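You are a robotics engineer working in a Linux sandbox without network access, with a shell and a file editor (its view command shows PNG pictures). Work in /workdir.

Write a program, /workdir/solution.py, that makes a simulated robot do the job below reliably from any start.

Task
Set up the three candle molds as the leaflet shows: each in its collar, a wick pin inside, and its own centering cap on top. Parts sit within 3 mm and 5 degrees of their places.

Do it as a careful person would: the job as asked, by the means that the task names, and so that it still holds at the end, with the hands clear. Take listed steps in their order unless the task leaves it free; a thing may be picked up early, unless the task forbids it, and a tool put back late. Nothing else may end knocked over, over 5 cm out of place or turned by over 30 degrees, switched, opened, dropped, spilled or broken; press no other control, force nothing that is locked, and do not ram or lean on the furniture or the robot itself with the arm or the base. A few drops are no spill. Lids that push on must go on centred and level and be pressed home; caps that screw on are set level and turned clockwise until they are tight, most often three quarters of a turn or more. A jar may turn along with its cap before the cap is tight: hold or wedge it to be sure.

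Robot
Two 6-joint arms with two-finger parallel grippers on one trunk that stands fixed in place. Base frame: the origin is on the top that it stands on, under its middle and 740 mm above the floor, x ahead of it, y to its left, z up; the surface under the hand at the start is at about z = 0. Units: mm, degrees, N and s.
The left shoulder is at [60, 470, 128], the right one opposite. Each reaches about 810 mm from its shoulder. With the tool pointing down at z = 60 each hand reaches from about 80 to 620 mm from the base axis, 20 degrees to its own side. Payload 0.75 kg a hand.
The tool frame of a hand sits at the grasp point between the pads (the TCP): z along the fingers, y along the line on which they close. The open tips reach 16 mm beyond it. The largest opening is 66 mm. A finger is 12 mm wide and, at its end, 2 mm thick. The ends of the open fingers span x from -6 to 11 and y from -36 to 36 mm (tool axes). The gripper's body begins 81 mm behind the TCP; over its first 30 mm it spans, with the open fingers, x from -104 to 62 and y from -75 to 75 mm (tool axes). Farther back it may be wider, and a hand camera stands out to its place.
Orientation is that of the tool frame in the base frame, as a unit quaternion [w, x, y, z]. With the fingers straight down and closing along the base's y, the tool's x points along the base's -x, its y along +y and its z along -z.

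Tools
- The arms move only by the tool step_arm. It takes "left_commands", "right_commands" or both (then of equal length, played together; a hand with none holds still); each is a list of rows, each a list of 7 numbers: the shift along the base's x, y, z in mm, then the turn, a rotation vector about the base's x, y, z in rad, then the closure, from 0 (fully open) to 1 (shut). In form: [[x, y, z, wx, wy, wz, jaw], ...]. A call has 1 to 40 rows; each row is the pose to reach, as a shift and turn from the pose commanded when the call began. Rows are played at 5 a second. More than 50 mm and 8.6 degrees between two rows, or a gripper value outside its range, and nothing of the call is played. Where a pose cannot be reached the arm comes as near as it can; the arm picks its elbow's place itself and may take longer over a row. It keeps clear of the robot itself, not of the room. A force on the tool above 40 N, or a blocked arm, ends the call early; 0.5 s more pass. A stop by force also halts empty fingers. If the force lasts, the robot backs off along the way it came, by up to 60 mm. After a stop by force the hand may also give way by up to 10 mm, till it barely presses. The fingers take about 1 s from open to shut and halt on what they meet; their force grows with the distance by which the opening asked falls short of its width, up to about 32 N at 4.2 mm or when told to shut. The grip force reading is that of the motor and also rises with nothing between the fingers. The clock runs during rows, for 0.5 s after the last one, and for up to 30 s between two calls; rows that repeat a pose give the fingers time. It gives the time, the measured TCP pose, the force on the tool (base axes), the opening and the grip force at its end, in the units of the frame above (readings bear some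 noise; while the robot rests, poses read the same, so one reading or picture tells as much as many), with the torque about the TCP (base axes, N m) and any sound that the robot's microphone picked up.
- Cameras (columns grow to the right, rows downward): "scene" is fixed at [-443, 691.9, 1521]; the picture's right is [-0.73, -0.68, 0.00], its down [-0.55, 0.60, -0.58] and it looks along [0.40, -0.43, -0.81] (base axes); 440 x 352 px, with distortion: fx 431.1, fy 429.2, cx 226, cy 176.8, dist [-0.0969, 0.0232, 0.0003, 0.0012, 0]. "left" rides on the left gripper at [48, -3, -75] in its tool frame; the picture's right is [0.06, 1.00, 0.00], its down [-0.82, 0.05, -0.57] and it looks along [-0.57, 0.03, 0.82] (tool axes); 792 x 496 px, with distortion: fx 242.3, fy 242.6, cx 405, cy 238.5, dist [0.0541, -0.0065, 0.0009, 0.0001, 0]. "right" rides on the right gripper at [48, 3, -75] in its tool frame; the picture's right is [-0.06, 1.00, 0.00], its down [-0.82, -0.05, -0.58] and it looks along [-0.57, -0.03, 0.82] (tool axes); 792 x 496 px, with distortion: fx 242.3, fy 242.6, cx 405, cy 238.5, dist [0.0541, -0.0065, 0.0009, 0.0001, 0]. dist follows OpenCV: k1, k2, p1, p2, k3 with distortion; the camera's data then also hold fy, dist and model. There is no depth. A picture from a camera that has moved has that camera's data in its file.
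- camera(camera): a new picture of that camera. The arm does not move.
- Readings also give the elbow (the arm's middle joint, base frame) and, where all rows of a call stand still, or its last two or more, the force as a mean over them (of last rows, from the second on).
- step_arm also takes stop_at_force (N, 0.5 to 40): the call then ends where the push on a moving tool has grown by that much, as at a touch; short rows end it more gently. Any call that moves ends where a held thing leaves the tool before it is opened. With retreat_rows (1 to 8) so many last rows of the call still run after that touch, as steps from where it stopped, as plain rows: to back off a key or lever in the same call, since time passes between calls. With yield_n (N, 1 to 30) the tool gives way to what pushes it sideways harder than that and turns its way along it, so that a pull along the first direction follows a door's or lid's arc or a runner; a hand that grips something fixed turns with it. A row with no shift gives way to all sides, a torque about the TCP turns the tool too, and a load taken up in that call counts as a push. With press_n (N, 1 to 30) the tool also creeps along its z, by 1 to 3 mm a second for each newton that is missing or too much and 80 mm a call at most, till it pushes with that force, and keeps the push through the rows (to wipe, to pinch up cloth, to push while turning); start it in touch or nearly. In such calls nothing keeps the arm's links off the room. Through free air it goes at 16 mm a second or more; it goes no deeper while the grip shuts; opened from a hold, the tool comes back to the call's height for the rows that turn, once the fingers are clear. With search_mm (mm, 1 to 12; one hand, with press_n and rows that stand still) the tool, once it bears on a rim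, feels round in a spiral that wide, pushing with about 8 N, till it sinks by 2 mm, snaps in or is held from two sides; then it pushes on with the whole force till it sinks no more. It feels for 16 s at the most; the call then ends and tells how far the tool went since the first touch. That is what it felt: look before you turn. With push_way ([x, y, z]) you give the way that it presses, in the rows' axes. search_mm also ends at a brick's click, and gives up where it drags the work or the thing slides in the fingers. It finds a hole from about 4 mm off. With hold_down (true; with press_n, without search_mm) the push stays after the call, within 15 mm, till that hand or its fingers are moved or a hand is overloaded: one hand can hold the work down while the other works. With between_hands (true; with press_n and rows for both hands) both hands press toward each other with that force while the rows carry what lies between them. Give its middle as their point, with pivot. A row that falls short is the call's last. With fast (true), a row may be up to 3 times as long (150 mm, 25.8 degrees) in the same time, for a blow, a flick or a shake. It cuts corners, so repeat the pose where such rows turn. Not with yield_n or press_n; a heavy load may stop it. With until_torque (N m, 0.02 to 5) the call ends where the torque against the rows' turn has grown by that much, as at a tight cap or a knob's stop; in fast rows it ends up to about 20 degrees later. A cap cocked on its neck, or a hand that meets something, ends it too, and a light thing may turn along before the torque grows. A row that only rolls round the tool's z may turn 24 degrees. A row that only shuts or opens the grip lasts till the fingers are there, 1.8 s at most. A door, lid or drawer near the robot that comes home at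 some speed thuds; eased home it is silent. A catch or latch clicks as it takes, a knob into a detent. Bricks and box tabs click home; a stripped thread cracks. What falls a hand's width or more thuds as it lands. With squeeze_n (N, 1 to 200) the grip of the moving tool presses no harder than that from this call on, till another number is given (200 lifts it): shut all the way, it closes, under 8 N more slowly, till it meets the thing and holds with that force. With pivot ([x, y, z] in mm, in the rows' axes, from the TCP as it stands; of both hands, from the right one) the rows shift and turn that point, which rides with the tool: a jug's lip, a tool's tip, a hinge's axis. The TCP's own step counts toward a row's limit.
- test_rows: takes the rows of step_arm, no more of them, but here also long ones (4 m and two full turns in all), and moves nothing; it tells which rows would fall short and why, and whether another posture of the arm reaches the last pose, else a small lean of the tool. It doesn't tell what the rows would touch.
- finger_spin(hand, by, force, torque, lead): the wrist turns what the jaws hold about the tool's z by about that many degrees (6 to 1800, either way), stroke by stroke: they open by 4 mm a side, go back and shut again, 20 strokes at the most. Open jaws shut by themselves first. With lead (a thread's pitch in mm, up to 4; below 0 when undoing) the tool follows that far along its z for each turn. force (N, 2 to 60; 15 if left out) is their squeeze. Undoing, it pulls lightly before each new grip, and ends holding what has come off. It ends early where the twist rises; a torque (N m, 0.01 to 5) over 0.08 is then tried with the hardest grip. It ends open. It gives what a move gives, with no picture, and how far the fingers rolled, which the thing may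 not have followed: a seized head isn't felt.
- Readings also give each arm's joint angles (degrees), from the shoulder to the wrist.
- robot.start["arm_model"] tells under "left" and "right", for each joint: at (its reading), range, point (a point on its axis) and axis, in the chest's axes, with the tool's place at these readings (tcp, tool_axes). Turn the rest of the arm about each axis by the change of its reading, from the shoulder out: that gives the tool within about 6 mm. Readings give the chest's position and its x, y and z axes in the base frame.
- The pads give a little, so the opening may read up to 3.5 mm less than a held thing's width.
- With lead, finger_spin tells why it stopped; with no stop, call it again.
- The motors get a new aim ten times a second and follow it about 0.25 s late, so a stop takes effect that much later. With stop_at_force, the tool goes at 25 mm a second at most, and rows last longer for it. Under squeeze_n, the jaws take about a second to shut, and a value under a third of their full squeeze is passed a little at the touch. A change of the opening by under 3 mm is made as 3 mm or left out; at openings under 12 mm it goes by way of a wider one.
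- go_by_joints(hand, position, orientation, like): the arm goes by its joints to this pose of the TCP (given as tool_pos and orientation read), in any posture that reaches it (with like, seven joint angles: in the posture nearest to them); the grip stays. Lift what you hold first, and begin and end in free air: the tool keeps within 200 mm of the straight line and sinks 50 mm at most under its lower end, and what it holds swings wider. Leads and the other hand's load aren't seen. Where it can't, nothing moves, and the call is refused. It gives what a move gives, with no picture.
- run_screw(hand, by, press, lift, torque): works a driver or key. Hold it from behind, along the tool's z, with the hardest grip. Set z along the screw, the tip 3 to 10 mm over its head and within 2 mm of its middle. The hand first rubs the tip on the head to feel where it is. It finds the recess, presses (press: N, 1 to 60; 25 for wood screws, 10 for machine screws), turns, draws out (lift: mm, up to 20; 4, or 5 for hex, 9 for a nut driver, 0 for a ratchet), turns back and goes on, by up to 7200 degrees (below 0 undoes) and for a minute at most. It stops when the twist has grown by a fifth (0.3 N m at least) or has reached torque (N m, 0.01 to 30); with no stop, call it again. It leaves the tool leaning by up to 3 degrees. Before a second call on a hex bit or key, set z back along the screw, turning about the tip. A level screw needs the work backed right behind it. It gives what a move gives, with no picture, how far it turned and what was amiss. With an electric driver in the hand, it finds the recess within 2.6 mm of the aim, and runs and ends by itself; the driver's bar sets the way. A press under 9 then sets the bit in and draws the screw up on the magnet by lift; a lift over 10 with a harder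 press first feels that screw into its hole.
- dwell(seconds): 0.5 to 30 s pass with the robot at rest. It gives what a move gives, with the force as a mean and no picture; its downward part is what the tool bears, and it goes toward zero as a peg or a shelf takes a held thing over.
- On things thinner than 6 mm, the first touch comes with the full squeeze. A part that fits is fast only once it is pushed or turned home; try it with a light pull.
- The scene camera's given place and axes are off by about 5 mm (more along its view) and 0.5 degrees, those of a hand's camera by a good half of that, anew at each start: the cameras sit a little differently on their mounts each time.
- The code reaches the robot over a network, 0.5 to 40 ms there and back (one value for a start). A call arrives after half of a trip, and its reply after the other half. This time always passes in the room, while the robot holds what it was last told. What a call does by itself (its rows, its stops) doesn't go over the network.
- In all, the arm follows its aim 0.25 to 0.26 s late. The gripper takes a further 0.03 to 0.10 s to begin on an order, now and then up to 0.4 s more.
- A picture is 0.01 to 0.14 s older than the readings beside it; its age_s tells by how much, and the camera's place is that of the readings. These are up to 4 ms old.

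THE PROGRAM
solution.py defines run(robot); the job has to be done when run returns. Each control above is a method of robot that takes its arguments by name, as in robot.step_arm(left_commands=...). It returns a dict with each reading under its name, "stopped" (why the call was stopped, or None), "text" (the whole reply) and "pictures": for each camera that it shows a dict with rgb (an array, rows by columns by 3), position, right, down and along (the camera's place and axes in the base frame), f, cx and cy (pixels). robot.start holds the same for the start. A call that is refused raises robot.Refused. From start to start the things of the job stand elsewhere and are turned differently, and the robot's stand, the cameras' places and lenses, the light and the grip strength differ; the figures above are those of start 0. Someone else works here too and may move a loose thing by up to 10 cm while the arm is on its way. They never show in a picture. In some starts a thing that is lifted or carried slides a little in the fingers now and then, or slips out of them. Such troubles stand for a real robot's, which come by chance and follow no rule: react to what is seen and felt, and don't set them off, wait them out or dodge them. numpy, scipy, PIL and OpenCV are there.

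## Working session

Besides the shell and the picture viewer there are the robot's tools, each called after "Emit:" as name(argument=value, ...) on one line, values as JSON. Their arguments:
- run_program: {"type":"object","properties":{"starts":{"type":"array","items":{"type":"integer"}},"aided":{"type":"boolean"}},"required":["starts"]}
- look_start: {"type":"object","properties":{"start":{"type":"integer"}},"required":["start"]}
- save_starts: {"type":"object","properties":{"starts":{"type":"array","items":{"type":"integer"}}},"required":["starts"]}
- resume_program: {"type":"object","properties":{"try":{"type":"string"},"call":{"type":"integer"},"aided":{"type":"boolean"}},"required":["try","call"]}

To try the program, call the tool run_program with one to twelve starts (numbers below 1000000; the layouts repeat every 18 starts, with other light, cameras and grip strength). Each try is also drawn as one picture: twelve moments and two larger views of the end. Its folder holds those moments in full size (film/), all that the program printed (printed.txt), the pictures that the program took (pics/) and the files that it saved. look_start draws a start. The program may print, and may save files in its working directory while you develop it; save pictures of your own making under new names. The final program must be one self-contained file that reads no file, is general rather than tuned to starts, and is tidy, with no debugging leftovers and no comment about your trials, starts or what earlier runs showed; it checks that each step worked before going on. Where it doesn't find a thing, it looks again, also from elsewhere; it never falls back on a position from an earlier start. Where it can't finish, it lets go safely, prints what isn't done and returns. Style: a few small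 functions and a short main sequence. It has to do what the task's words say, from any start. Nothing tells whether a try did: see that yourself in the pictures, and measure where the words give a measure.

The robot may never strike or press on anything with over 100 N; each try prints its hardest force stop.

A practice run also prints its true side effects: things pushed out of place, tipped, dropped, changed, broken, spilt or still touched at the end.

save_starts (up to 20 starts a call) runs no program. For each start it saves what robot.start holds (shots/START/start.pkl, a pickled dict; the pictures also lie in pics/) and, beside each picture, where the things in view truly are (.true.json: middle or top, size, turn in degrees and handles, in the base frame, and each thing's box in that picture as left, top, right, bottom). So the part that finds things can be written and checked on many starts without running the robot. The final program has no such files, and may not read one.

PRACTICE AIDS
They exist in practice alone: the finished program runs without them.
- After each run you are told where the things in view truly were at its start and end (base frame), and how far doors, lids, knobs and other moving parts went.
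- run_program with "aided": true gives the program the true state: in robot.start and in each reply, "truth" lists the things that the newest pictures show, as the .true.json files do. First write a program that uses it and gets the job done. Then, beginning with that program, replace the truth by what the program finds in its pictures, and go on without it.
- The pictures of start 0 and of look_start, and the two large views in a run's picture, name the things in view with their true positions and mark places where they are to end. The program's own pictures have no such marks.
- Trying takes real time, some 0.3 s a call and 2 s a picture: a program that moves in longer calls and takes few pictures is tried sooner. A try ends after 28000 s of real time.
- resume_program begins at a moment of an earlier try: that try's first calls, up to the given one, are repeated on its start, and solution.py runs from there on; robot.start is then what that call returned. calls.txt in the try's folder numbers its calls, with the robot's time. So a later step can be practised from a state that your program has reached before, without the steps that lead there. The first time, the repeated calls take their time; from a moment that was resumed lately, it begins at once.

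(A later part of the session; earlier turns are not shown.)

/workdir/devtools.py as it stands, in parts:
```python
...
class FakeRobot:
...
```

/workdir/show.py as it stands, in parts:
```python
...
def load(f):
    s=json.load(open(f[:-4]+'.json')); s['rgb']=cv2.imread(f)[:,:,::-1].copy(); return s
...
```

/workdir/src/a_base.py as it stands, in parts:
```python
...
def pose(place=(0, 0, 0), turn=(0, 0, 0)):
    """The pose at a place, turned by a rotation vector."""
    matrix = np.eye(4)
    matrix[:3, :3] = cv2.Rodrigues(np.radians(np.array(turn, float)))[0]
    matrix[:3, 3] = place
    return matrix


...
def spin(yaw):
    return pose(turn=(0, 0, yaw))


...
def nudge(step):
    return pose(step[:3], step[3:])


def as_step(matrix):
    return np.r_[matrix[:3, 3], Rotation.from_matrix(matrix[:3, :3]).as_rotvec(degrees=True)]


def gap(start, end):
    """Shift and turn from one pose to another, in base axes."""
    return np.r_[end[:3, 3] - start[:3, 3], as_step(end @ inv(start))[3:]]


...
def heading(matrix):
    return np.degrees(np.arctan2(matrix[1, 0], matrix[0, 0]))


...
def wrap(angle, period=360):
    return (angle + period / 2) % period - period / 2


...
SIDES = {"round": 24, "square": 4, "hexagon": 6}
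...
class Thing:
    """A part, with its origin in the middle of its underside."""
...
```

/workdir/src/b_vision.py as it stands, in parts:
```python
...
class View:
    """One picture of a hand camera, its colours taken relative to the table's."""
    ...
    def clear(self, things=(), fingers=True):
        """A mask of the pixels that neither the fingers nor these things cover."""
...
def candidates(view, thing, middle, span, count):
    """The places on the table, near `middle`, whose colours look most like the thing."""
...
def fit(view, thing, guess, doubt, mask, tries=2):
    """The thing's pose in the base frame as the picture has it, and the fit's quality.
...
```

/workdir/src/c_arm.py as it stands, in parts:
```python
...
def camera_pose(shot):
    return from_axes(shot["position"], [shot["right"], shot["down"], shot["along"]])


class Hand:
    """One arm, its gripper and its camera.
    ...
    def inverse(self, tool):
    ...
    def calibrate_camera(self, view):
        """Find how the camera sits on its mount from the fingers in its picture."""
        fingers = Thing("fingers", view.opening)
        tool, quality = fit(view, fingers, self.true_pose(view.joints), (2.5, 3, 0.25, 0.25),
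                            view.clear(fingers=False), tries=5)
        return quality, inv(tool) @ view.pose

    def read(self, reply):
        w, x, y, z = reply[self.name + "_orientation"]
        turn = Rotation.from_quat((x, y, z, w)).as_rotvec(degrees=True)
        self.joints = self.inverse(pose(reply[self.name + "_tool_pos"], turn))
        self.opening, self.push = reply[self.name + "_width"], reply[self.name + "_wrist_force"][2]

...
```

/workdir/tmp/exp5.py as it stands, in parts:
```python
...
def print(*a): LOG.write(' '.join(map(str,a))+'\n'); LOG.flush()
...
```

```bash
cd /workdir && cat src/d_plan.py src/e_job.py dev.py tmp/exp5.py show.py devtools.py lay.py
```

```text
# ---------------------------------------------------------------- planning

PAD = np.array([2.7, 0, 16])
GRIP_Z = {"mold": 48, "pin": 78, "cap": 5}
SEAT_Z = {"mold": 10, "pin": 13, "cap": 66}
ENTRY_Z = {"mold": 21, "pin": 76, "cap": 114}
REACH = 596
GRIPPER_BOXES = np.array([[[-8, -42, 0], [12, 42, 16]], [[-17, -54, -25], [18, 54, 0]],
                          [[-32, -68, -60], [26, 68, -25]], [[-36, -76, -200], [36, 76, -60]],
                          [[30, -22, -115], [64, 22, -62]], [[-104, -32, -200], [-30, 32, -81]]])


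def turns(thing):
    """The yaws that leave a part looking the same."""
    return range(0, 360, {"round": 15, "square": 90, "hexagon": 60}[thing.shape])


def grips(thing):
    """Tool poses, in the thing's frame, that hold it, each with its tilt."""
    for yaw, tilt in product(turns(thing), (0, 10, 20)):
        yield rise(GRIP_Z[thing.kind]) @ spin(yaw) @ pose(turn=(0, -tilt, 0)) @ DOWN @ pose(-PAD), tilt


def obstacles(things, hands):
    """Points on the things, the mast and the arms' bases."""
    posts = [((0, 0), 95, range(0, 100, 30)), ((0, 0), 55, range(100, 500, 30))]
    posts += [(hand.shoulder[:2], 140, range(0, 160, 30)) for hand in hands]
    points = [ring("round", width, z) + (*place, 0) for place, width, levels in posts for z in levels]
    for thing in things:
        for low, high in (np.split(corners, 2) for corners in hulls(thing)):
            rim = np.linspace(high, np.roll(high, 1, 0), 1 + int(norm(high[0] - high[1]) / 12), endpoint=False)
            points += [*rim, *np.linspace(low[::3], high[::3], 6)]
    return np.concatenate(points)


def box_distance(points, low, high):
    outside = np.maximum(low - points, points - high)
    return (norm(np.maximum(outside, 0), axis=-1) + np.minimum(outside.max(-1), 0)).min()


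def room(tool, points, load=None, grip=None):
    """How far the gripper, and what it holds, is from the nearest of the points."""
    free = box_distance(apply(inv(tool), points)[:, None], GRIPPER_BOXES[:, 0], GRIPPER_BOXES[:, 1])
    if load is not None:
        half = WIDTH[load.kind] * 0.58
        free = min(free, box_distance(apply(grip @ inv(tool), points), np.array([-half, -half, 0]),
                                      np.array([half, half, HEIGHT[load.kind]])))
    return free


def strain(hand, tool, lift, points):
    """The cost of working at a tool pose and of rising from it; infinite if that can't be done."""
    far = max(norm(hand.stretch(rise(height) @ tool)) for height in (0, lift))
    if far > REACH:
        return np.inf
    azimuth, _, bend, twist, _, roll = hand.inverse(tool)
    free = room(tool, points)
    if bend > 158 or abs(roll) > 155 or free < -3:
        return np.inf
    return max(far - 560, 0) / 12 + max(25 - free, 0) ** 2 / 40 + (roll / 100) ** 2 + abs(twist) / 40


def best_landing(hand, thing, grip, goal, lift, points):
    """The cheapest of the equal ways to set a held thing on the goal: its cost and the thing's pose."""
    options = []
    for yaw in turns(thing):
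        tool = goal @ spin(yaw) @ grip
        crosswise = 1 - abs(tool[:3, 1] @ goal[:3, 0])
        options.append((strain(hand, tool, lift, points) + 1.5 * crosswise, goal @ spin(yaw)))
    return min(options, key=lambda option: option[0])


def best_grip(hand, thing, goal, lift, points):
    """The cheapest grip that can take the thing and set it on the goal, and its cost."""
    options, landings = [(np.inf, None)], {}
    for grip, tilt in grips(thing):
        if tilt not in landings:
            landings[tilt] = best_landing(hand, thing, grip, goal, lift, points)[0]
        cost = landings[tilt] + (tilt / 13) ** 2
        if cost < np.inf:
            tool = thing.pose @ grip
            change = abs(wrap(heading(tool) - heading(hand.pose))) / 300
            options.append((cost + strain(hand, tool, 35, points) + change, grip))
    return min(options, key=lambda option: option[0])


def drawn_in(hand, tool):
    """The tool pose, moved toward the shoulder as far as the arm's reach demands."""
    x, y, z = hand.stretch(tool)
    share = min(1, np.sqrt(max(REACH ** 2 - z * z, 1)) / np.hypot(x, y))
    return pose(((share - 1) * x, (share - 1) * y, 0)) @ tool


def route(hand, goal, points):
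    """Tool poses that lead to the goal over the obstacles, no higher than need be."""
    start = hand.pose
    wanted = min(22, *(room(tool, points, hand.load, hand.grip) - 2 for tool in (start, goal)))
    options = []
    for height in range(60, 281, 20):
        over = [drawn_in(hand, rise(max(height - tool[2, 3], 0)) @ tool) for tool in (start, goal)]
        stops = [start, *over, goal]
        free = min(room(tool, points, hand.load, hand.grip)
                   for a, b in zip(stops, stops[1:]) for tool in hand.between(a, b, 20))
        options.append((min(free, wanted) - height / 1000, stops[1:]))
        if free >= wanted:
            break
    return max(options, key=lambda option: option[0])[1]


# ---------------------------------------------------------------- the job

class Bench:
    """The two hands and what is known of the things on the table."""

    def __init__(self, robot):
        self.hands = [Hand(robot, name) for name in ("left", "right")]
        self.plate = Thing("plate")
        self.parts = [Thing(kind, "round" if kind == "pin" else shape)
                      for kind in ("mold", "pin", "cap") for shape in SIDES]

    def known(self, *but):
        return [thing for thing in (self.plate, *self.parts) if thing.pose is not None and thing not in but]

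    def points(self, *but):
        return obstacles(self.known(*but), self.hands)

    def seat(self, kind, shape):
        return self.plate.pose @ pose((COLLAR_X[shape], 0, SEAT_Z[kind]))

    def move_plate(self, new):
        for part in self.parts:
            if part.seat:
                part.pose = new @ inv(self.plate.pose) @ part.pose
        self.plate.pose = new


def travel(bench, hand, goal):
    hand.move(*route(hand, goal, bench.points(hand.load)))


def park(bench, hand):
    travel(bench, hand, pose(hand.shoulder * (1, 1, 0) + (290, 0, 230)) @ DOWN)


def see_load(view, hand):
    thing = hand.load
    seen, quality = fit(view, thing, hand.pose @ inv(hand.grip), (1.5, 2, 2, 1.5), view.clear())
    print("   load", quality, as_step(hand.grip @ inv(hand.pose) @ seen))
    hand.grip = inv(seen) @ hand.pose
    thing.pose = seen


def see_plate(bench, view, hand, doubt):
    cover = [part for part in bench.parts if part.seat or part is hand.load]
    seen, quality = fit(view, bench.plate, bench.plate.pose, doubt, view.clear(cover), tries=4)
    print("   plate", quality, as_step(inv(bench.plate.pose) @ seen))
    bench.move_plate(hand.level(view, seen))
    if hand.load:
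        hand.load.pose = hand.pose @ inv(hand.grip)


def pick(bench, hand, thing, goal, lift):
    points = bench.points(thing)
    grip = best_grip(hand, thing, goal, lift, points)[1]
    above = HEIGHT[thing.kind] - GRIP_Z[thing.kind]
    travel(bench, hand, drawn_in(hand, rise(above + 45) @ thing.pose @ grip))
    view = hand.look()
    score, guess = candidates(view, thing, thing.pose[:3, 3], 40, 1)[0]
    if thing.kind == "cap" and thing.shape == "round":
        guess = guess @ spin(heading(thing.pose))
    seen, quality = fit(view, thing, guess, (2, 2, 1, 4), view.clear())
    print("   first", score, quality, as_step(inv(guess) @ seen))
    thing.pose = hand.level(view, seen)
    grip = best_grip(hand, thing, goal, lift, points)[1]
    hand.settle(drawn_in(hand, rise(above + 8) @ thing.pose @ grip), 1, pace=15)
    view = hand.look()
    seen, quality = fit(view, thing, thing.pose, (2, 2, 1, 2), view.clear())
    print("   second", quality, as_step(inv(thing.pose) @ seen))
    thing.pose = hand.level(view, seen)
    hand.settle(thing.pose @ grip, 0.6)
    hand.load, hand.grip = thing, inv(thing.pose) @ hand.pose
    hand.set_jaws(0)
    hand.set_jaws(0)
    print("   closed", hand.opening, gap(hand.pose, thing.pose @ grip))
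    see_load(hand.look(), hand)
    hand.move(rise(30) @ hand.pose, pace=10)
    see_load(hand.look(), hand)


def insert(bench, hand, shape):
    thing = hand.load
    lift = ENTRY_Z[thing.kind] - SEAT_Z[thing.kind]
    points = bench.points(thing, *[part for part in bench.parts if part.seat == shape])
    landing = best_landing(hand, thing, hand.grip, bench.seat(thing.kind, shape), lift + 15, points)[1]
    on_plate = inv(bench.plate.pose) @ landing
    travel(bench, hand, drawn_in(hand, rise(lift + 22) @ landing @ hand.grip))
    view = hand.look()
    see_load(view, hand)
    see_plate(bench, view, hand, (6, 3, 1, 2))
    for _ in range(2):
        hand.settle(rise(lift + 4) @ bench.plate.pose @ on_plate @ hand.grip)
        view = hand.look()
        see_load(view, hand)
        see_plate(bench, view, hand, (1, 1, 0.5, 0.5))
        print("   off", as_step(inv(bench.plate.pose @ on_plate) @ thing.pose))
    goal = bench.plate.pose @ on_plate
    hand.settle(rise(lift + 3) @ goal @ hand.grip)
    for height in [*np.arange(lift - 1, 0, -4 if thing.kind != "pin" else -12), 0, -2, -4]:
        hand.move(rise(height) @ goal @ hand.grip, pace=4)
        print("   down", height, as_step(inv(goal) @ hand.pose @ inv(hand.grip)), hand.force)
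    view = hand.look()
    see_load(view, hand)
    see_plate(bench, view, hand, (1, 1, 0.5, 0.5))
    print("   off", as_step(inv(bench.plate.pose @ on_plate) @ thing.pose))
    hand.set_jaws(OPEN)
    hand.set_jaws(OPEN)
    hand.load, thing.seat = None, shape
    hand.move(drawn_in(hand, rise(50) @ hand.pose), pace=10)
    view = hand.look()
    see_plate(bench, view, hand, (1, 1, 0.5, 0.5))
    seen, quality = fit(view, thing, thing.pose, (1, 1, 0.5, 1), view.clear())
    print("   after", quality, as_step(inv(bench.plate.pose @ on_plate) @ seen))


def run(robot):
    np.set_printoptions(suppress=True, precision=1, linewidth=200)
    bench = Bench(robot)
    for hand in bench.hands:
        hand.calibrate_camera(View(hand, robot.start["pictures"][hand.name]))
    for t in robot.start["truth"]:
        words = t["name"].split()
        for thing in [bench.plate, *bench.parts]:
            if thing.pose is None and thing.kind == words[-1] and (words[0] in (thing.shape, "wick", "pouring")):
                thing.pose = pose((*t["centre"][:2], 0), (0, 0, t["yaw"]))
                break
    for hand in bench.hands[::-1]:
        park(bench, hand)
    for hand in bench.hands:
        travel(bench, hand, drawn_in(hand, pose(bench.plate.pose[:3, 3] + (10, 0, 170)) @ DOWN))
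        view = hand.look()
        score, guess = candidates(view, bench.plate, bench.plate.pose[:3, 3], 250, 1)[0]
        seen, quality = max((fit(view, bench.plate, guess @ spin(yaw), (5, 7, 3, 3), view.clear(), 4) for yaw in (0, 180)), key=lambda r: r[1])
        bench.plate.pose = hand.level(view, seen)
        print(score, quality, as_step(bench.plate.pose), hand.offsets)
        park(bench, hand)
    for kind in ("mold", "pin", "cap"):
        for shape in SIDES:
            goal, lift = bench.seat(kind, shape), ENTRY_Z[kind] - SEAT_Z[kind] + 15
            options = [(best_grip(hand, part, goal, lift, bench.points(part, *[p for p in bench.parts if p.seat == shape]))[0], hand, part) for hand in bench.hands for part in bench.parts
                       if part.kind == kind and not part.seat and (kind == "pin" or part.shape == shape)]
            cost, hand, part = min(options, key=lambda o: o[0])
            print(kind, shape, hand.name, cost)
            if cost == np.inf:
                continue
            for other in bench.hands:
                if other is not hand:
                    park(bench, other)
            pick(bench, hand, part, goal, lift)
            insert(bench, hand, shape)
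    park(bench, hand)


# ======== dev only ========
import pickle as _pk, os as _os, copy as _cp, traceback as _tb
_fits=[]; _n=[0]; _last=[None]
_os.makedirs('ov',exist_ok=True)
_look=Hand.look; _fit=fit; _read=Hand.read; _run=run
def _l(self):
    v=_look(self); _n[0]+=1; v.n=_n[0]; v.items=[]; print('  [pic',v.n,self.name,']'); return v
Hand.look=_l
def _r(self,reply):
    _read(self,reply); self.force=reply[self.name+'_wrist_force']
    for k in reply['text'].split('\n'):
        if 'short' in k or 'sound' in k or 'heard' in k: print('  !!',reply['t'],k)
Hand.read=_r
def fit(view,thing,guess,doubt,mask,*a,**k):
    out=_fit(view,thing,guess,doubt,mask,*a,**k)
    if hasattr(view,'n'):
        h=view.hand
        _fits.append(dict(n=view.n,hand=h.name,cam=view.pose,eye=h.eye,opening=view.opening,kind=thing.kind,shape=thing.shape,guess=guess,doubt=doubt,mask=np.packbits(mask>0),out=out,held=thing is h.load,pos=view.shot['position']))
    return out
def run(robot):
    try: _run(robot)
    except Exception: print(_tb.format_exc())
    finally: _pk.dump(_fits,open('fits.pkl','wb'))
import pickle
def station(hand, azimuth, radius, height, tilt=-14, yaw=0):
    return pose((*hand.shoulder[:2],0),(0,0,azimuth))@pose((radius,0,height),(0,0,yaw))@pose(turn=(0,-tilt,0))@DOWN
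def go(h,goal):
    a,b=h.joints+h.offsets,h.inverse(goal); z0,z1=h.pose[2,3],goal[2,3]; P=[]
    for s in np.linspace(0,1,15)[1:]:
        T=h.forward(a+s*(b-a)); T[2,3]=z0+s*(z1-z0); P.append(h.drawn_in(T))
    h.move(*P,pace=25)
LOG=open('log.txt','w')
def print(*a): LOG.write(' '.join(map(str,a))+'\n'); LOG.flush()
def run(robot):
    np.set_printoptions(suppress=True, precision=2, linewidth=200)
    hands=[Hand(robot,n) for n in('left','right')]; log=[]; truth={}
    def snap(h,tag):
        r=robot.camera(camera=h.name); log.append((h.name,tag,r['pictures'][h.name],h.opening,r['truth']))
        print(h.name,tag,h.aim-h.joints,h.way,h.push)
    for h in hands:
        T=h.drawn_in(pose(h.pose[:3,3]+(0,0,10))@DOWN)
        r=robot.go_by_joints(hand=h.name,position=T[:3,3].tolist(),orientation=[0,0,1,0]); h.read(r); h.aim=h.inverse(T)
        print('gbj',r['t'],r['stopped'],gap(T,h.pose),h.aim-h.joints)
    for h in hands: h.move(h.drawn_in(rise(270-h.pose[2,3])@h.pose),pace=25); go(h,station(h,20*h.side,250,280))
    for h in hands:
        for az,r in((20,250),(-15,380),(-40,250),(-40,380),(-65,380),(-90,250)):
            go(h,station(h,az*h.side,r,280)); snap(h,'survey')
        t=[t for l in log for t in l[4] if 'plate' in t['name']][0]; P=pose((*t['centre'][:2],0),(0,0,t['yaw']))
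        for x,yaw in((-60,-25),(60,25)):
            d=apply(P,(x,0,0))-h.shoulder
            go(h,h.drawn_in(station(h,np.degrees(np.arctan2(d[1],d[0])),np.hypot(*d[:2]),175,0,yaw))); snap(h,'plate')
        go(h,station(h,20*h.side,250,280))
    pickle.dump((robot.start,log),open('survey.pkl','wb'))
"""show.py RUNPREFIX n1 n2 ... [-c] : overlays of logged fits (-c: crop+zoom near the fingers)"""
import sys,glob,pickle,json
exec(open('src/a_base.py').read()+open('src/b_vision.py').read()+open('src/c_arm.py').read()+open('devtools.py').read())
def pics(run):
    fs=sorted([f for f in glob.glob(run+'/pics/*.png') if not f.split('/')[-1].startswith('000_')],key=lambda f:int(f.split('/')[-1].split('_')[0]))
    return [None]+fs
def load(f):
    s=json.load(open(f[:-4]+'.json')); s['rgb']=cv2.imread(f)[:,:,::-1].copy(); return s
class FH:
    def __init__(s,e): s.joints=None; s.opening=e['opening']; s.eye=e['eye']; s.T=e['cam']@inv(e['eye'])
    def true_pose(s,j): return s.T
if __name__=='__main__':
    run=glob.glob('runs/'+sys.argv[1]+'*')[0]; F=pickle.load(open(run+'/fits.pkl','rb')); P=pics(run); ims=[]
    crop='-c' in sys.argv; raw='-r' in sys.argv; k=2 if crop else 1
    for n in [int(a) for a in sys.argv[2:] if a[0]!='-']:
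        shot=load(P[n]); im=cv2.resize(shot['rgb'][:,:,::-1],None,fx=k,fy=k,interpolation=cv2.INTER_CUBIC)
        for e in F:
            if e['n']==n and not raw:
                v=View(FH(e),shot); C=inv(v.pose)@e['out'][0]; m=np.unpackbits(e['mask'])[:496*792].reshape(496,792).astype(np.float32)
                u=v.project(apply(C,edge_points(Thing(e['kind'],e['shape']),inv(C)[:3,3],2)[0])); u=u[sample(m,u[None])[0]>.5]
                for q in (u+.5)*k-.5: cv2.circle(im,tuple(np.rint(q*16).astype(int)),8,(255,0,255) if e['out'][1]>.35 else (0,255,0),-1,cv2.LINE_AA,4)
        if crop: im=im[100:600,560:1060]
        im=im[::-1,::-1].copy(); cv2.putText(im,str(n),(5,25),0,0.8,(0,0,255),2); ims.append(im)
    w=3 if crop else 2
    ims+=[ims[0]*0]*(-len(ims)%w)
    cv2.imwrite('tmp/a.png',np.vstack([np.hstack(ims[i:i+w]) for i in range(0,len(ims),w)]))
def draw(view, items, k=1):
    im=cv2.resize(np.ascontiguousarray(view.shot['rgb'][:,:,::-1]),None,fx=k,fy=k,interpolation=cv2.INTER_CUBIC)
    for thing,T in items:
        C=inv(view.pose)@T
        P=edge_points(thing,inv(C)[:3,3],2)[0]
        for u in (view.project(apply(C,P))+.5)*k-.5:
            if abs(u).max()<1e4: cv2.circle(im,tuple(np.rint(u*16).astype(int)),8,(255,0,255),-1,cv2.LINE_AA,4)
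    return im
class FakeRobot:
    def __init__(s,start): s.start=start
import json,numpy as np
def layout(s):
    T={}
    for c in ['scene','left','right']:
        for t in json.load(open(f'/workdir/shots/{s%18}/pics/000_{c}.true.json'))['things']: T[(t['name'],tuple(t['centre']))]=t
    return list(T.values())
```

View /workdir/start0/pics/000_scene.png

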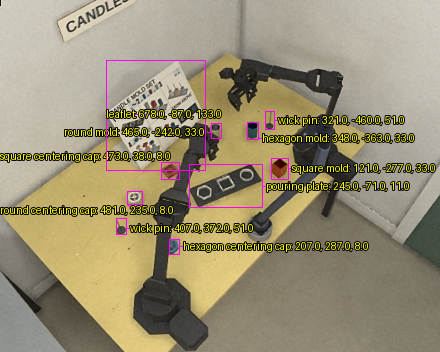

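```bash
cd /workdir && cat > sv.py <<'EOF'
import pickle,glob,sys
exec(open('src/a_base.py').read()+open('src/b_vision.py').read()+open('src/c_arm.py').read()+open('devtools.py').read())
np.set_printoptions(suppress=True,precision=2,linewidth=200)
def survey(s):
    return pickle.load(open(glob.glob(f'runs/01[34]_start{s}/survey.pkl')[0],'rb'))
def truth(log):
    T={}
    for l in log:
        for t in l[4]: T[(t['name'],tuple(np.round(t['centre'])))]=t
    return list(T.values())
if __name__=='__main__':
    start,log=survey(int(sys.argv[1]))
    ims=[cv2.resize(l[2]['rgb'][::-1,::-1,::-1],None,fx=.6,fy=.6,interpolation=cv2.INTER_AREA) for l in log]
    cv2.imwrite('tmp/a.png',np.vstack([np.hstack(ims[i:i+4]) for i in range(0,16,4)]))
    for t in truth(log): print(t['name'],t['centre'],t['yaw'])
    print({k:(v if k!='rgb' else v.shape) for k,v in log[0][2].items()})
EOF
python3 sv.py 18
```

```text
pouring plate [245.0, -71.0, 11.0] 69.0
round mold [465.0, -242.0, 33.0] 82.0
wick pin [407.0, 372.0, 51.0] 5.0
round centering cap [481.0, 235.0, 8.0] 58.0
square mold [121.0, -277.0, 33.0] 176.0
wick pin [453.0, -106.0, 51.0] 159.0
square centering cap [473.0, 38.0, 8.0] -9.0
hexagon mold [348.0, -363.0, 33.0] 68.0
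wick pin [321.0, -460.0, 51.0] 102.0
hexagon centering cap [207.0, 287.0, 8.0] -151.0
leaflet [678.0, -87.0, 133.0] -87.0
{'position': array([275. , 544.9, 359. ]), 'right': array([-0.4 ,  0.92,  0.  ]), 'down': array([0.87, 0.38, 0.33]), 'along': array([ 0.3 ,  0.13, -0.94]), 'f': 242.3, 'cx': 405.0, 'cy': 238.5, 'fy': 242.6, 'dist': array([ 0.05, -0.01,  0.  ,  0.  ,  0.  ]), 'model': 'radial', 'age_s': 0.015, 'rgb': (496, 792, 3)}
```

View /workdir/tmp/a.png

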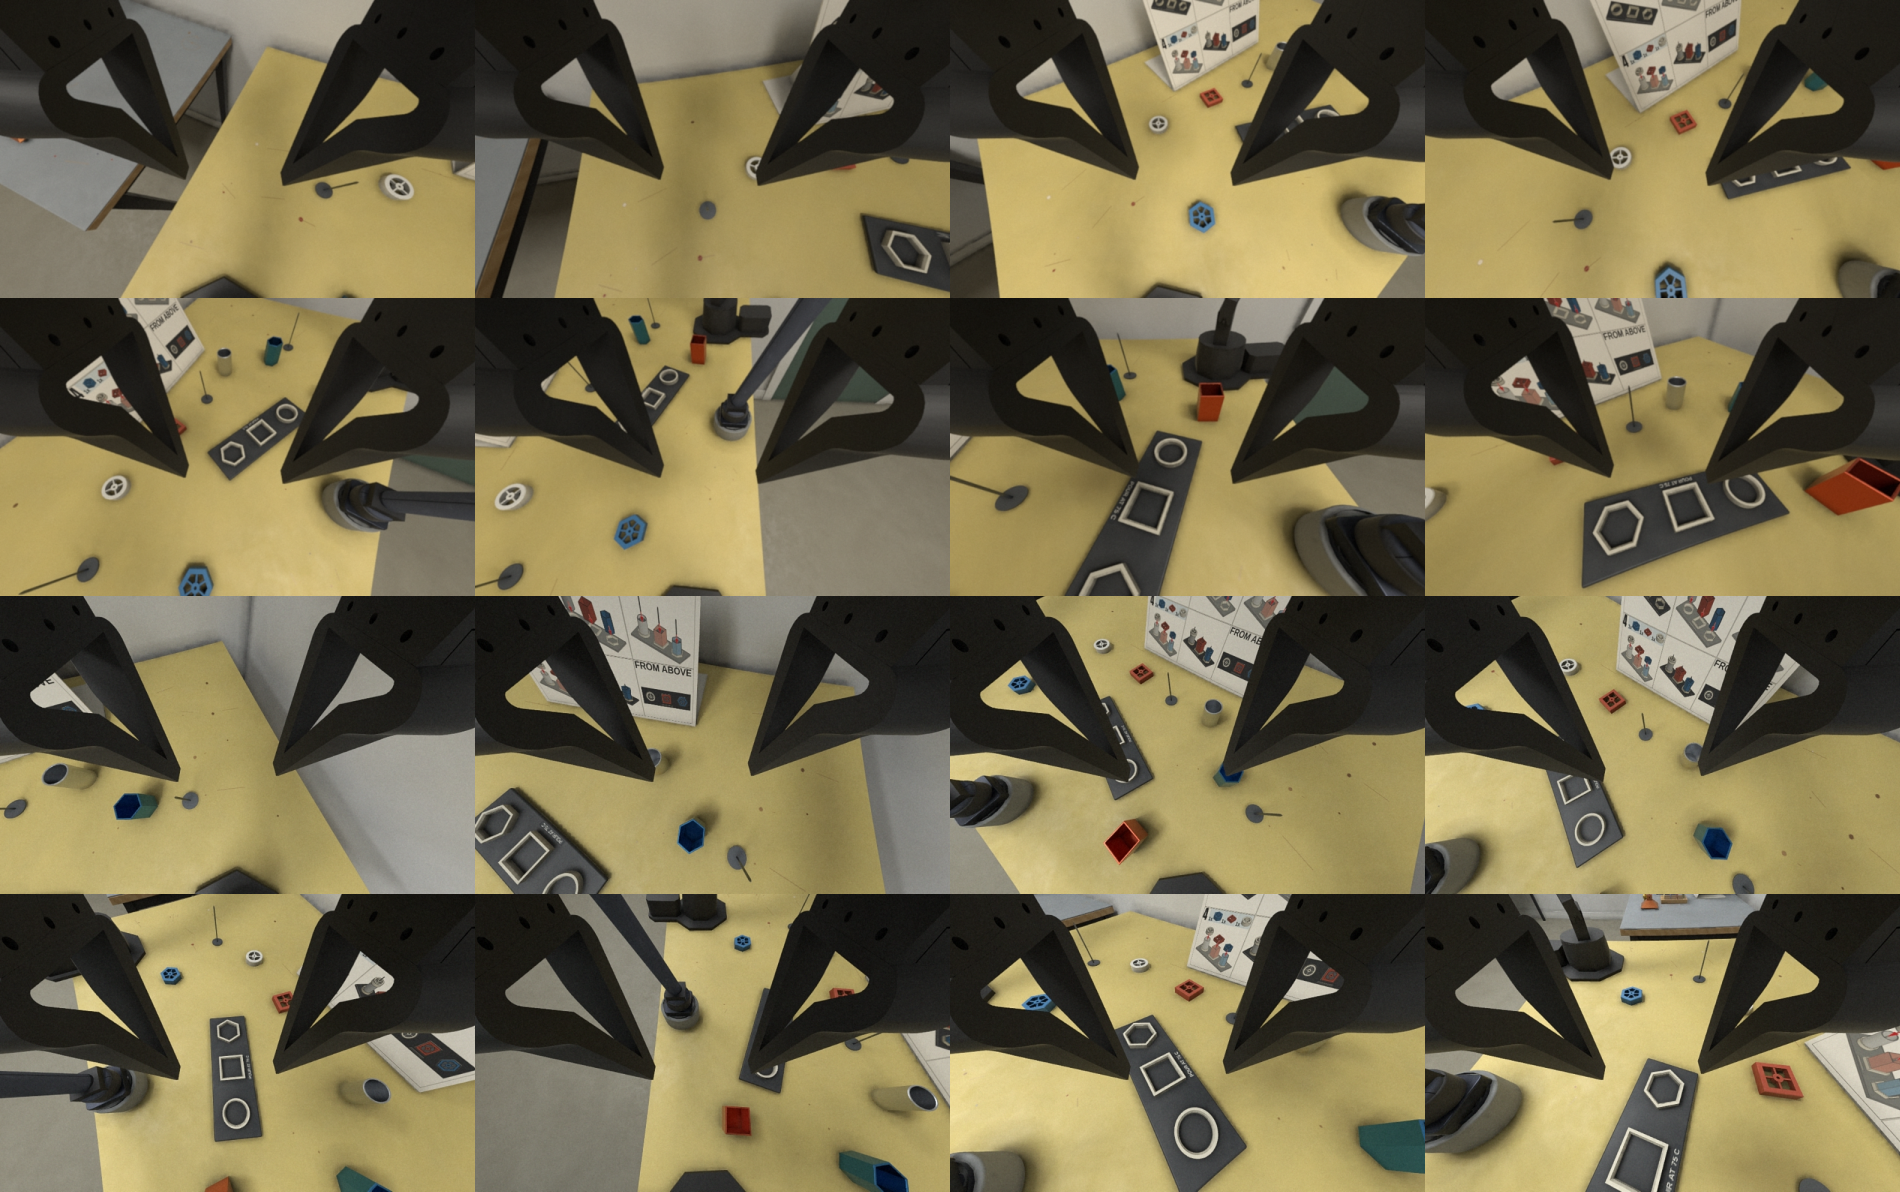

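```bash
cd /workdir && cat > sv2.py <<'EOF'
from sv import *
import time
from scipy.optimize import least_squares
def views_of(start,log):
    R=FakeRobot(start); hands={n:Hand(R,n) for n in('left','right')}; V=[]
    for name,tag,shot,opening,_ in log:
        h=hands[name]; h.joints=h.inverse(camera_pose(shot)@inv(h.mount)); h.opening=opening
        v=View(h,shot); v.tag=tag; V.append(v)
    return list(hands.values()),V
OFF=np.array([2,.6,.7,3,1.3,2.3])
def calibrate(hands,sights,P):
    def res(x):
        for h,o in zip(hands,x[:12].reshape(2,6)): h.offsets=o*OFF
        Q=pose((x[12],x[13],0),(0,0,x[14]))
        return np.r_[x[:12],np.concatenate([as_step(inv(Q)@v.pose@C)/(1.5,1.5,1.5,.5,.4,.3) for v,C in sights])]
    r=least_squares(res,np.r_[np.zeros(12),P[:2,3],heading(P)],loss='soft_l1',f_scale=2); e=res(r.x)
    return pose((r.x[12],r.x[13],0),(0,0,r.x[14])),e[12:].reshape(-1,6)
if __name__=='__main__':
  for s in map(int,sys.argv[1:]):
    start,log=survey(s); hands,V=views_of(start,log); T=truth(log); t0=time.time()
    t=[t for t in T if 'plate' in t['name']][0]; PT=pose((*t['centre'][:2],0),(0,0,t['yaw'])); plate=Thing('plate')
    for h in hands:
        E=[h.calibrate_camera(v) for v in V if v.hand is h][:6]
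        S=np.array([as_step(inv(h.mount)@e) for q,e in E]); h.eye=h.mount@nudge(np.median(S,0))
        print(s,h.name,'eye q',np.array([q for q,e in E]),np.median(S,0),'sd',S.std(0))
    t1=time.time()
    for v in V:
        c=candidates(v,plate,(230,0),420,1)
        if c:
            sc,g=c[0]; F=[fit(v,plate,g@spin(y),(6,12,3,3),v.clear(),3) for y in(0,180)]; F.sort(key=lambda f:-f[1])
            print('  ',v.hand.name,v.tag,round(sc,2),as_step(inv(PT)@g)[[0,1,5]],'q',round(F[0][1],2),round(F[1][1],2),as_step(inv(PT)@F[0][0]))
    print(t1-t0,time.time()-t1)
EOF
python3 sv2.py 18 19 27
```

```text
18 left eye q [0.86 0.87 0.88 0.79 0.86 0.88] [ 1.77 -1.78 -1.23 -0.03  0.06 -0.27] sd [0.05 0.04 0.05 0.01 0.03 0.01]
18 right eye q [0.87 0.86 0.79 0.81 0.83 0.82] [-2.69 -1.11 -1.13  0.1  -0.03  0.08] sd [0.02 0.03 0.05 0.02 0.01 0.01]
   left survey 0.65 [ 180.15 -304.68   21.  ] q 0.17 0.17 [ 178.08 -305.32  -23.49    2.24    2.6  -156.46]
   left survey 0.61 [ 176.98 -318.75   21.  ] q 0.19 0.12 [ 182.31 -319.37    6.32    1.75   -3.52   24.22]
   left survey 0.76 [29.3  10.18  1.  ] q 0.51 0.43 [15.05  9.28 -2.21  3.88 -1.97 -1.21]
   left survey 0.47 [34.47  7.87 -4.  ] q 0.46 0.4 [20.44  9.58  3.76  4.96 -3.82  0.1 ]
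   left plate 0.64 [20.96 -1.59 -4.  ] q 0.56 0.44 [13.65 -1.68  1.63  2.22 -1.96 -1.35]
   left plate 0.72 [10.63  3.01 -4.  ] q 0.52 0.38 [14.29  1.73 -0.25  1.67 -1.82 -1.33]
   right survey 0.56 [-11.21 -18.23  -4.  ] q 0.6 0.47 [ 3.11 -9.56 -4.5  -0.65  1.15 -1.75]
   right survey 0.5 [ 176.68 -340.28   21.  ] q 0.16 0.16 [ 186.62 -332.29   14.22    2.69    1.12   22.63]
   right survey 0.54 [ -0.88 -22.83  -9.  ] q 0.45 0.41 [  1.13 -12.69  -1.33  -0.71  -0.94  -5.1 ]
   right survey 0.89 [-6.61 -7.89 -4.  ] q 0.53 0.43 [-2.62 -7.25 -0.49 -0.46  1.   -1.9 ]
   right plate 0.72 [-0.58 -1.29  1.  ] q 0.67 0.48 [-1.83 -4.74 -1.7  -0.3   0.64 -1.94]
   right plate 0.49 [-8.04 -4.16  1.  ] q 0.65 0.56 [-1.32 -0.82 -0.96 -0.87  0.56 -2.01]
2.0988283157348633 6.174410581588745
19 left eye q [0.8  0.81 0.82 0.74 0.76 0.81] [ 0.75  0.4   2.22 -0.06  0.26  0.06] sd [0.03 0.02 0.03 0.02 0.01 0.02]
19 right eye q [0.89 0.85 0.83 0.78 0.79 0.77] [ 0.64 -0.24  5.28  0.03  0.01  0.08] sd [0.03 0.04 0.05 0.02 0.01 0.01]
   left survey 0.41 [-25.73 -10.15 179.  ] q 0.69 0.48 [-16.17 -12.82 -15.74  -0.88   2.48  -1.31]
   left survey 0.54 [-57.91 320.89 174.  ] q 0.15 0.15 [-66.   315.88 -26.63   0.51  -2.01  -6.46]
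   left survey 0.52 [-55.21 329.42 174.  ] q 0.18 0.16 [-50.49 327.83  11.56  -3.5   -0.53 174.93]
   left survey 0.83 [-20.33   6.9  179.  ] q 0.61 0.49 [-12.81   5.72  -3.85   0.8    2.68  -1.16]
   left survey 0.51 [-12.43   8.16 179.  ] q 0.5 0.44 [-4.25 11.46  2.8   1.05  1.53 -1.52]
   left plate 0.76 [-24.28   6.28 179.  ] q 0.71 0.52 [-9.53  6.02 -3.13  1.56  2.53 -1.88]
   left plate 0.74 [-12.43   8.16 179.  ] q 0.7 0.52 [-7.78  8.79  0.44  0.6   2.14 -1.23]
   right survey 0.45 [ 66.24 304.11 179.  ] q 0.15 0.14 [ 67.73 293.74 -30.62  -2.18   1.18  -0.04]
   right survey 0.55 [   5.68  -29.47 -176.  ] q 0.46 0.4 [  6.94 -21.72  14.53  -2.03   0.09   2.09]
   right survey 0.87 [ 15.66 -15.74 179.  ] q 0.5 0.42 [ 11.66 -17.3    3.59  -2.72  -1.63   1.64]
   right survey 0.57 [  40.61  -19.89 -176.  ] q 0.43 0.39 [ 22.85 -19.7    0.56  -1.84  -6.16   0.79]
   right plate 0.5 [  17.73   -3.27 -176.  ] q 0.55 0.47 [10.86 -3.3   2.95 -3.93 -1.34  1.36]
   right plate 0.74 [ 18.36  -7.22 179.  ] q 0.51 0.37 [ 9.85 -7.9   0.13 -3.36 -0.9   0.63]
2.2094950675964355 6.317823648452759
27 left eye q [0.88 0.87 0.87 0.84 0.87 0.81] [-0.48 -1.57 -2.83  0.    0.08  0.19] sd [0.02 0.02 0.03 0.01 0.01 0.01]
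27 right eye q [0.81 0.87 0.82 0.8  0.82 0.83] [-0.93  0.64 -0.48 -0.01 -0.1   0.02] sd [0.06 0.05 0.06 0.02 0.03 0.03]
   left survey 0.88 [8.68 9.31 2.  ] q 0.5 0.42 [ 8.05 12.24  2.7   2.56 -0.15  0.61]
   left survey 0.53 [40.38 18.42  2.  ] q 0.46 0.42 [30.23 19.14  6.8   1.94 -3.42  1.88]
   left plate 0.58 [8.68 9.31 2.  ] q 0.64 0.52 [ 7.97  7.01  2.99  2.77 -0.41  0.63]
   left plate 0.65 [4.68 9.17 2.  ] q 0.61 0.5 [6.96 7.81 2.95 3.46 0.28 1.29]
   right survey 0.56 [-17.77 -35.64   2.  ] q 0.57 0.46 [ -4.08 -21.44 -26.54  -3.41   2.08  -0.97]
   right survey 0.59 [ 292.94 -336.98    2.  ] q 0.1 0.09 [ 289.49 -342.49    1.4    -0.97    0.61    1.51]
   right survey 0.51 [ 288.94 -337.12    2.  ] q 0.08 0.08 [ 290.17 -325.01  -29.74   -1.03   -3.76 -179.5 ]
   right survey 0.9 [  9.52 -14.68   2.  ] q 0.46 0.41 [ 12.1  -14.47   8.92   0.61  -0.82  -0.89]
   right survey 0.48 [119.95 261.35  17.  ] q 0.12 0.11 [119.89 270.64 -12.09  -0.93   5.17  24.67]
   right plate 0.66 [13.24 -6.54  2.  ] q 0.58 0.43 [12.12 -8.05  0.69 -2.5  -0.77 -0.14]
   right plate 0.56 [ 9.24 -6.68  2.  ] q 0.58 0.51 [14.38 -4.26 -1.02 -2.44 -0.8  -0.99]
2.142925500869751 5.8642027378082275
```

```bash
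cd /workdir && cat > sv3.py <<'EOF'
from sv2 import *
def true_things(T):
    out=[]
    for t in T:
        w=t['name'].split(); kind=w[-1]
        if kind=='leaflet': continue
        out.append(Thing(kind,w[0] if w[0] in SIDES else 'round',pose((*t['centre'][:2],0),(0,0,t['yaw']))))
    return out
def prepare(s,use='all',verbose=False):
    start,log=survey(s); hands,V=views_of(start,log); T=truth(log); plate=Thing('plate')
    for h in hands:
        h.eye=max((h.calibrate_camera(v) for v in [v for v in V if v.hand is h][:2]),key=lambda r:r[0])[1]
    S=[]
    for v in V:
        if use=='survey' and v.tag!='survey': continue
        for sc,g in candidates(v,plate,(230,0),420,1):
            P,q=max((fit(v,plate,g@spin(y),(6,12,3,3),v.clear(),3) for y in(0,180)),key=lambda f:f[1])
            if q>.35: S.append((q,v,P))
    best=max(S,key=lambda r:r[0])[2]
    sights=[(v,inv(v.pose)@P) for q,v,P in S if abs(wrap(heading(P)-heading(best)))<20]
    P,e=calibrate(hands,sights,best)
    sights=[]
    for v in V:
        if use=='survey' and v.tag!='survey': continue
        Q,q=fit(v,plate,P,(2,2,1,1),v.clear(),3)
        if q>.42: sights.append((v,inv(v.pose)@Q))
    P,e=calibrate(hands,sights,P); plate.pose=P
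    if verbose: print(e)
    return hands,V,plate,T,len(sights)
if __name__=='__main__':
  for s in map(int,sys.argv[2:]):
    hands,V,plate,T,n=prepare(s,sys.argv[1]); TT=true_things(T)
    PT=[t for t in TT if t.kind=='plate'][0].pose
    E=[]
    for th in TT:
        if th.kind in('plate','pin'): continue
        for v in V:
            if norm(v.pose[:3,3]-th.pose[:3,3])<450:
                P,q=fit(v,th,th.pose,(4,.3,.3,4),v.clear(),2)
                if q>.55: E.append(gap(th.pose,P))
    E=np.array(E)
    print(s,n,'plate err',gap(PT,plate.pose)[[0,1,5]],'parts',len(E),'rms',np.sqrt((E**2).mean(0))[:2],'max',abs(E).max(0)[:2],hands[0].offsets,hands[1].offsets)
    if sys.argv[1]=='all': pickle.dump(([(h.offsets,h.eye) for h in hands],plate.pose),open(f'tmp/cal{s}.pkl','wb'))
EOF
(OMP_NUM_THREADS=1 python3 sv3.py all $(seq 18 35) > tmp/o1 &  OMP_NUM_THREADS=1 python3 sv3.py survey $(seq 18 35) > tmp/o2; wait); cat tmp/o1 tmp/o2
```

```text
18 11 plate err [ 4.44 -1.9  -0.57] parts 13 rms [4.86 3.18] max [7.74 5.17] [-0.58  0.12  0.57 -0.13 -2.8  -1.29] [-0.64  0.18  0.1   0.45 -0.29 -1.95]
19 9 plate err [ 5.74 -1.31  0.24] parts 18 rms [5.37 1.33] max [7.81 2.65] [ 1.08  0.15  0.01 -2.53 -1.09 -1.01] [ 0.98 -0.14  0.19 -2.75 -2.2   1.9 ]
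20 10 plate err [ 2.9  -0.16 -0.2 ] parts 16 rms [2.27 1.11] max [4.23 3.04] [ 0.04 -0.07 -0.07  0.56 -0.34 -1.52] [ 1.78 -0.19  0.12 -4.52 -1.17  2.12]
21 12 plate err [0.35 2.19 0.14] parts 13 rms [3.24 2.69] max [4.32 4.88] [ 1.38  0.05  0.3  -2.27  0.47 -0.32] [-0.43  0.18 -0.04  2.41 -1.47 -1.65]
22 11 plate err [-2.55 -0.65 -0.24] parts 10 rms [3.85 0.72] max [4.86 1.5 ] [ 1.11  0.47  0.56 -2.86  0.54 -3.03] [-2.2   0.66  1.07  6.3   0.45 -4.95]
23 10 plate err [ 5.2   2.23 -0.36] parts 17 rms [5.68 2.97] max [7.06 4.89] [-0.82 -0.3  -0.11  2.86 -1.64 -1.49] [-0.73  0.57 -0.25  2.33 -1.2  -0.05]
24 11 plate err [ 2.21 -1.58 -0.3 ] parts 20 rms [3.21 3.16] max [4.68 4.56] [ 0.12  0.32  0.13 -1.42 -1.9   1.48] [ 0.05  0.1   0.13 -2.05  0.36 -1.64]
25 11 plate err [-2.78  0.04 -0.19] parts 14 rms [2.34 2.32] max [4.41 3.96] [-1.   -0.4  -0.26  1.87 -0.34 -0.85] [ 0.07 -0.29 -0.12 -1.9   2.    0.6 ]
26 10 plate err [ 1.63  0.8  -0.19] parts 17 rms [1.12 1.14] max [2.91 2.12] [-0.14 -0.26 -0.16  0.84  0.05  2.24] [ 0.16 -0.09 -0.27 -0.4  -0.01  3.17]
27 11 plate err [-1.03  1.68 -0.59] parts 10 rms [4.67 2.54] max [6.48 5.69] [-1.35 -0.29  0.05  2.57 -1.52  0.52] [-1.71  0.01  0.02  2.71  2.12 -1.42]
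28 10 plate err [-1.96 -0.45 -0.33] parts 14 rms [2.63 0.85] max [4.07 1.69] [ 0.46  0.55  0.36 -1.17  0.42 -2.28] [-0.33  0.17  0.35  0.62  0.63  4.65]
29 11 plate err [ 0.76 -0.92 -0.09] parts 13 rms [2.08 1.19] max [4.31 2.53] [-1.05  0.16  0.7   2.96 -0.96  0.84] [ 0.08  0.16 -0.09 -1.15  0.4   0.2 ]
30 12 plate err [ 5.85 -3.43 -0.74] parts 11 rms [7.22 4.17] max [9.66 5.81] [-0.02  0.49  0.3  -0.41 -2.67 -1.21] [-0.98  0.33  0.28  0.09  0.49 -1.2 ]
31 10 plate err [ 8.16  0.16 -0.04] parts 24 rms [7.82 1.11] max [8.85 1.8 ] [-0.24 -0.08 -0.34  1.28 -1.84  3.57] [-0.45  0.05 -0.15  0.89 -1.33 -0.77]
32 9 plate err [-1.06 -3.51 -0.71] parts 14 rms [4.09 3.57] max [6.88 6.55] [-1.72 -0.2   0.36  2.71 -2.92 -1.  ] [ 0.17 -0.14  0.05 -2.85  1.79 -4.23]
33 11 plate err [ 0.75 -0.41 -0.42] parts 11 rms [1.   1.76] max [1.66 4.01] [ 0.56 -0.32  0.79 -1.27 -0.48 -0.08] [ 0.46 -0.16  0.11 -1.1  -0.18 -1.32]
34 12 plate err [ 1.85 -1.51 -0.61] parts 14 rms [2.09 2.17] max [3.66 3.19] [ 0.1   0.12 -0.16 -1.02 -0.44 -2.45] [-0.7   0.09  0.18  1.09  0.4  -2.99]
35 11 plate err [5.25 2.62 0.89] parts 14 rms [4.3  4.16] max [8.35 6.78] [-0.62 -0.1   0.2   3.91  0.08 -1.27] [-0.05  0.2   0.11  2.04 -2.49 -1.89]
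18 6 plate err [ 4.62 -2.7  -0.67] parts 11 rms [6.24 4.5 ] max [10.47  7.92] [-0.61  0.15  1.09  0.13 -3.51 -0.98] [-0.75  0.01  0.04  0.47 -0.19 -1.92]
19 5 plate err [ 5.48 -1.35  0.22] parts 17 rms [5.8  2.42] max [8.51 6.63] [ 1.12  0.14 -0.03 -2.57 -1.03 -0.98] [ 0.06 -0.36  0.3  -1.99 -2.37  1.3 ]
20 6 plate err [ 2.52  0.36 -0.26] parts 16 rms [1.78 0.82] max [4.49 2.3 ] [ 0.12 -0.02 -0.01  0.54 -0.32 -1.38] [ 1.94 -0.28  0.09 -4.41 -1.23  2.42]
21 8 plate err [-2.    3.64  0.23] parts 13 rms [4.68 3.99] max [6.82 6.9 ] [ 0.58  0.24  0.68 -1.94  0.48 -1.29] [-0.21  0.04 -0.07  2.53 -1.51 -1.57]
22 6 plate err [-9.36 -3.88 -0.93] parts 9 rms [6.21 4.59] max [8.14 6.23] [ 0.38  0.28  0.32 -2.96  0.58 -3.04] [ 1.22  0.34  0.17  4.82  1.68 -1.72]
23 7 plate err [ 5.31  2.5  -0.32] parts 15 rms [5.51 3.09] max [6.22 4.6 ] [-0.72 -0.33 -0.12  2.81 -1.62 -1.41] [-0.67  0.44 -0.32  2.3  -1.25 -0.  ]
24 7 plate err [ 2.36 -0.56 -0.34] parts 19 rms [3.53 2.65] max [5.25 4.18] [ 0.42  0.16  0.06 -1.49 -1.87  1.8 ] [-0.02 -0.02  0.05 -1.97  0.28 -1.65]
25 7 plate err [-3.22  1.82 -0.22] parts 15 rms [2.39 2.24] max [4.43 4.51] [-0.88 -0.26 -0.04  1.84 -0.3  -0.71] [ 0.09 -0.43 -0.26 -1.84  2.1   0.62]
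26 6 plate err [ 1.28  1.06 -0.2 ] parts 17 rms [1.28 1.25] max [3.62 2.1 ] [-0.03 -0.16 -0.05  0.75  0.04  2.32] [ 0.15 -0.05 -0.2  -0.33 -0.02  3.19]
27 7 plate err [-2.85  1.69 -0.83] parts 10 rms [6.7  2.37] max [9.8  4.81] [-0.83 -0.26  0.32  2.33 -1.92  1.41] [-1.83 -0.54 -0.15  2.98  2.42 -1.26]
28 6 plate err [-1.74 -0.62 -0.28] parts 15 rms [2.09 1.31] max [3.61 2.56] [ 0.43  0.44  0.25 -1.09  0.48 -2.31] [-0.73 -0.01  0.26  0.7   0.58  4.23]
29 7 plate err [ 0.35 -0.83 -0.01] parts 12 rms [1.95 1.69] max [3.63 3.11] [-1.3  -0.04  0.63  2.88 -1.04  0.41] [ 0.03  0.08 -0.09 -1.1   0.4   0.1 ]
30 7 plate err [11.17 -1.95 -0.09] parts 10 rms [9.09 2.76] max [12.09  4.01] [ 0.97  0.33  0.3  -0.57 -2.79 -1.  ] [-1.   -0.36  0.29 -0.12 -0.33 -1.18]
31 6 plate err [ 7.87  0.77 -0.06] parts 24 rms [7.96 1.62] max [10.    2.65] [-0.07 -0.07 -0.34  1.27 -1.79  3.77] [-0.4   0.   -0.23  0.93 -1.26 -0.68]
32 5 plate err [-1.15 -3.28 -0.75] parts 9 rms [4.19 5.02] max [6.28 8.1 ] [-1.39 -0.37  0.59  2.5  -3.36 -0.72] [ 0.12 -0.17  0.14 -2.72  1.76 -4.15]
33 7 plate err [-0.68 -1.48 -0.34] parts 11 rms [2.34 1.76] max [4.39 2.52] [ 0.33 -0.4   0.81 -1.39 -0.36 -0.45] [ 0.91 -0.05  0.34 -1.14 -0.24 -0.92]
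34 8 plate err [ 1.88 -1.62 -0.54] parts 14 rms [2.29 1.78] max [3.09 2.8 ] [ 0.16  0.02 -0.28 -1.02 -0.36 -2.42] [-0.24  0.01  0.08  1.11  0.45 -2.27]
35 7 plate err [4.66 2.42 0.94] parts 12 rms [2.96 3.51] max [5.28 5.93] [-0.66 -0.11  0.24  3.82 -0.01 -1.37] [ 0.31  0.05 -0.02  1.95 -2.38 -1.55]
```

```bash
cd /workdir && cat > sv4.py <<'EOF'
from sv3 import *
def loaded(s):
    start,log=survey(s); hands,V=views_of(start,log); T=truth(log)
    H,P=pickle.load(open(f'tmp/cal{s}.pkl','rb'))
    for h,(o,e) in zip(hands,H): h.offsets,h.eye=o,e
    return hands,V,Thing('plate',pose=P),T
if __name__=='__main__':
  for s in map(int,sys.argv[1:]):
    hands,V,plate,T=loaded(s); TT=true_things(T)
    PT=[t for t in TT if t.kind=='plate'][0].pose
    R=[]
    for v in V:
        Q,q=fit(v,plate,plate.pose,(2,2,1,1),v.clear(),3)
        if q>.42: R.append(as_step(inv(plate.pose)@Q))
    D=[];Z=[]
    for th in TT:
        if th.kind in('plate','pin'): continue
        E=[]; G=plate.pose@inv(PT)@th.pose
        for v in V:
            if norm(v.pose[:3,3]-th.pose[:3,3])<480:
                P,q=fit(v,th,G,(4,.3,.3,4),v.clear(),2)
                if q>.5: E.append(gap(G,P)[:2])
        if len(E)>1: D+=list(np.array(E)-np.mean(E,0))
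    print(s,'plate rms',np.sqrt((np.array(R)**2).mean(0)),'part spread',np.sqrt((np.array(D)**2).mean(0)),abs(np.array(D)).max(0))
EOF
(OMP_NUM_THREADS=1 python3 sv4.py $(seq 18 26) > tmp/o1 &  OMP_NUM_THREADS=1 python3 sv4.py $(seq 27 35) > tmp/o2; wait); cat tmp/o1 tmp/o2; python3 - <<'EOF'
import pickle
for s in (0,1,5,13):
    st=pickle.load(open(f'/workdir/shots/{s}/start.pkl','rb')); print(st['chest position'],st['chest axes'],st['arm_model']['left']['point'][1])
EOF
```

```text
18 plate rms [0.83 0.57 0.79 0.53 0.24 0.14] part spread [0.58 1.3 ] [1.41 4.14]
19 plate rms [0.42 0.42 0.74 0.51 0.27 0.08] part spread [0.67 0.33] [1.75 0.77]
20 plate rms [0.51 0.45 0.55 0.44 0.13 0.06] part spread [0.58 0.88] [1.46 2.46]
21 plate rms [0.63 0.54 0.77 0.36 0.23 0.1 ] part spread [0.68 1.09] [1.41 2.64]
22 plate rms [1.06 0.88 1.01 0.72 0.48 0.18] part spread [0.94 0.86] [1.67 1.54]
23 plate rms [0.32 0.4  0.27 0.49 0.2  0.06] part spread [0.7  0.48] [1.5  0.88]
24 plate rms [0.58 0.48 0.58 0.5  0.2  0.1 ] part spread [0.79 0.62] [1.73 1.78]
25 plate rms [0.55 0.49 0.38 0.5  0.21 0.07] part spread [0.75 0.94] [1.83 2.39]
26 plate rms [0.4  0.2  0.72 0.52 0.15 0.07] part spread [0.5  0.77] [1.28 1.93]
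27 plate rms [0.5  0.66 0.94 0.37 0.24 0.27] part spread [0.95 1.03] [2.7  1.96]
28 plate rms [0.61 0.43 0.56 0.43 0.3  0.03] part spread [0.66 0.34] [1.35 0.69]
29 plate rms [0.47 0.41 0.56 0.4  0.26 0.17] part spread [1.36 1.13] [3.09 1.93]
30 plate rms [0.9  0.76 0.57 0.61 0.42 0.25] part spread [1.53 1.01] [4.11 1.85]
31 plate rms [0.36 0.37 0.46 0.43 0.2  0.06] part spread [0.56 0.44] [1.   0.97]
32 plate rms [0.53 1.02 0.97 0.37 0.32 0.1 ] part spread [0.87 1.21] [2.03 3.  ]
33 plate rms [1.03 0.79 0.92 0.52 0.2  0.05] part spread [0.92 1.41] [1.88 2.73]
34 plate rms [0.67 0.53 0.63 0.42 0.29 0.1 ] part spread [0.94 0.51] [2.33 1.22]
35 plate rms [0.58 0.6  0.58 0.45 0.23 0.07] part spread [0.68 1.12] [1.78 2.12]
[-0.1, -0.1, 128.2] [[1.0, 0.0, 0.0], [0.0, 1.0, 0.0], [0.0, 0.0, 1.0]] [60.0, 470.0, 0.0]
[-0.1, -0.2, 128.1] [[1.0, -0.0002, 0.0], [0.0002, 1.0, 0.0], [0.0, 0.0, 1.0]] [60.0, 470.0, 0.0]
[0.3, 0.0, 128.0] [[1.0, -0.0002, 0.0], [0.0002, 1.0, 0.0], [0.0, 0.0, 1.0]] [60.0, 470.0, 0.0]
[-0.0, 0.1, 128.0] [[1.0, -0.0002, 0.0], [0.0002, 1.0, 0.0], [0.0, 0.0, 1.0]] [60.0, 470.0, 0.0]
```

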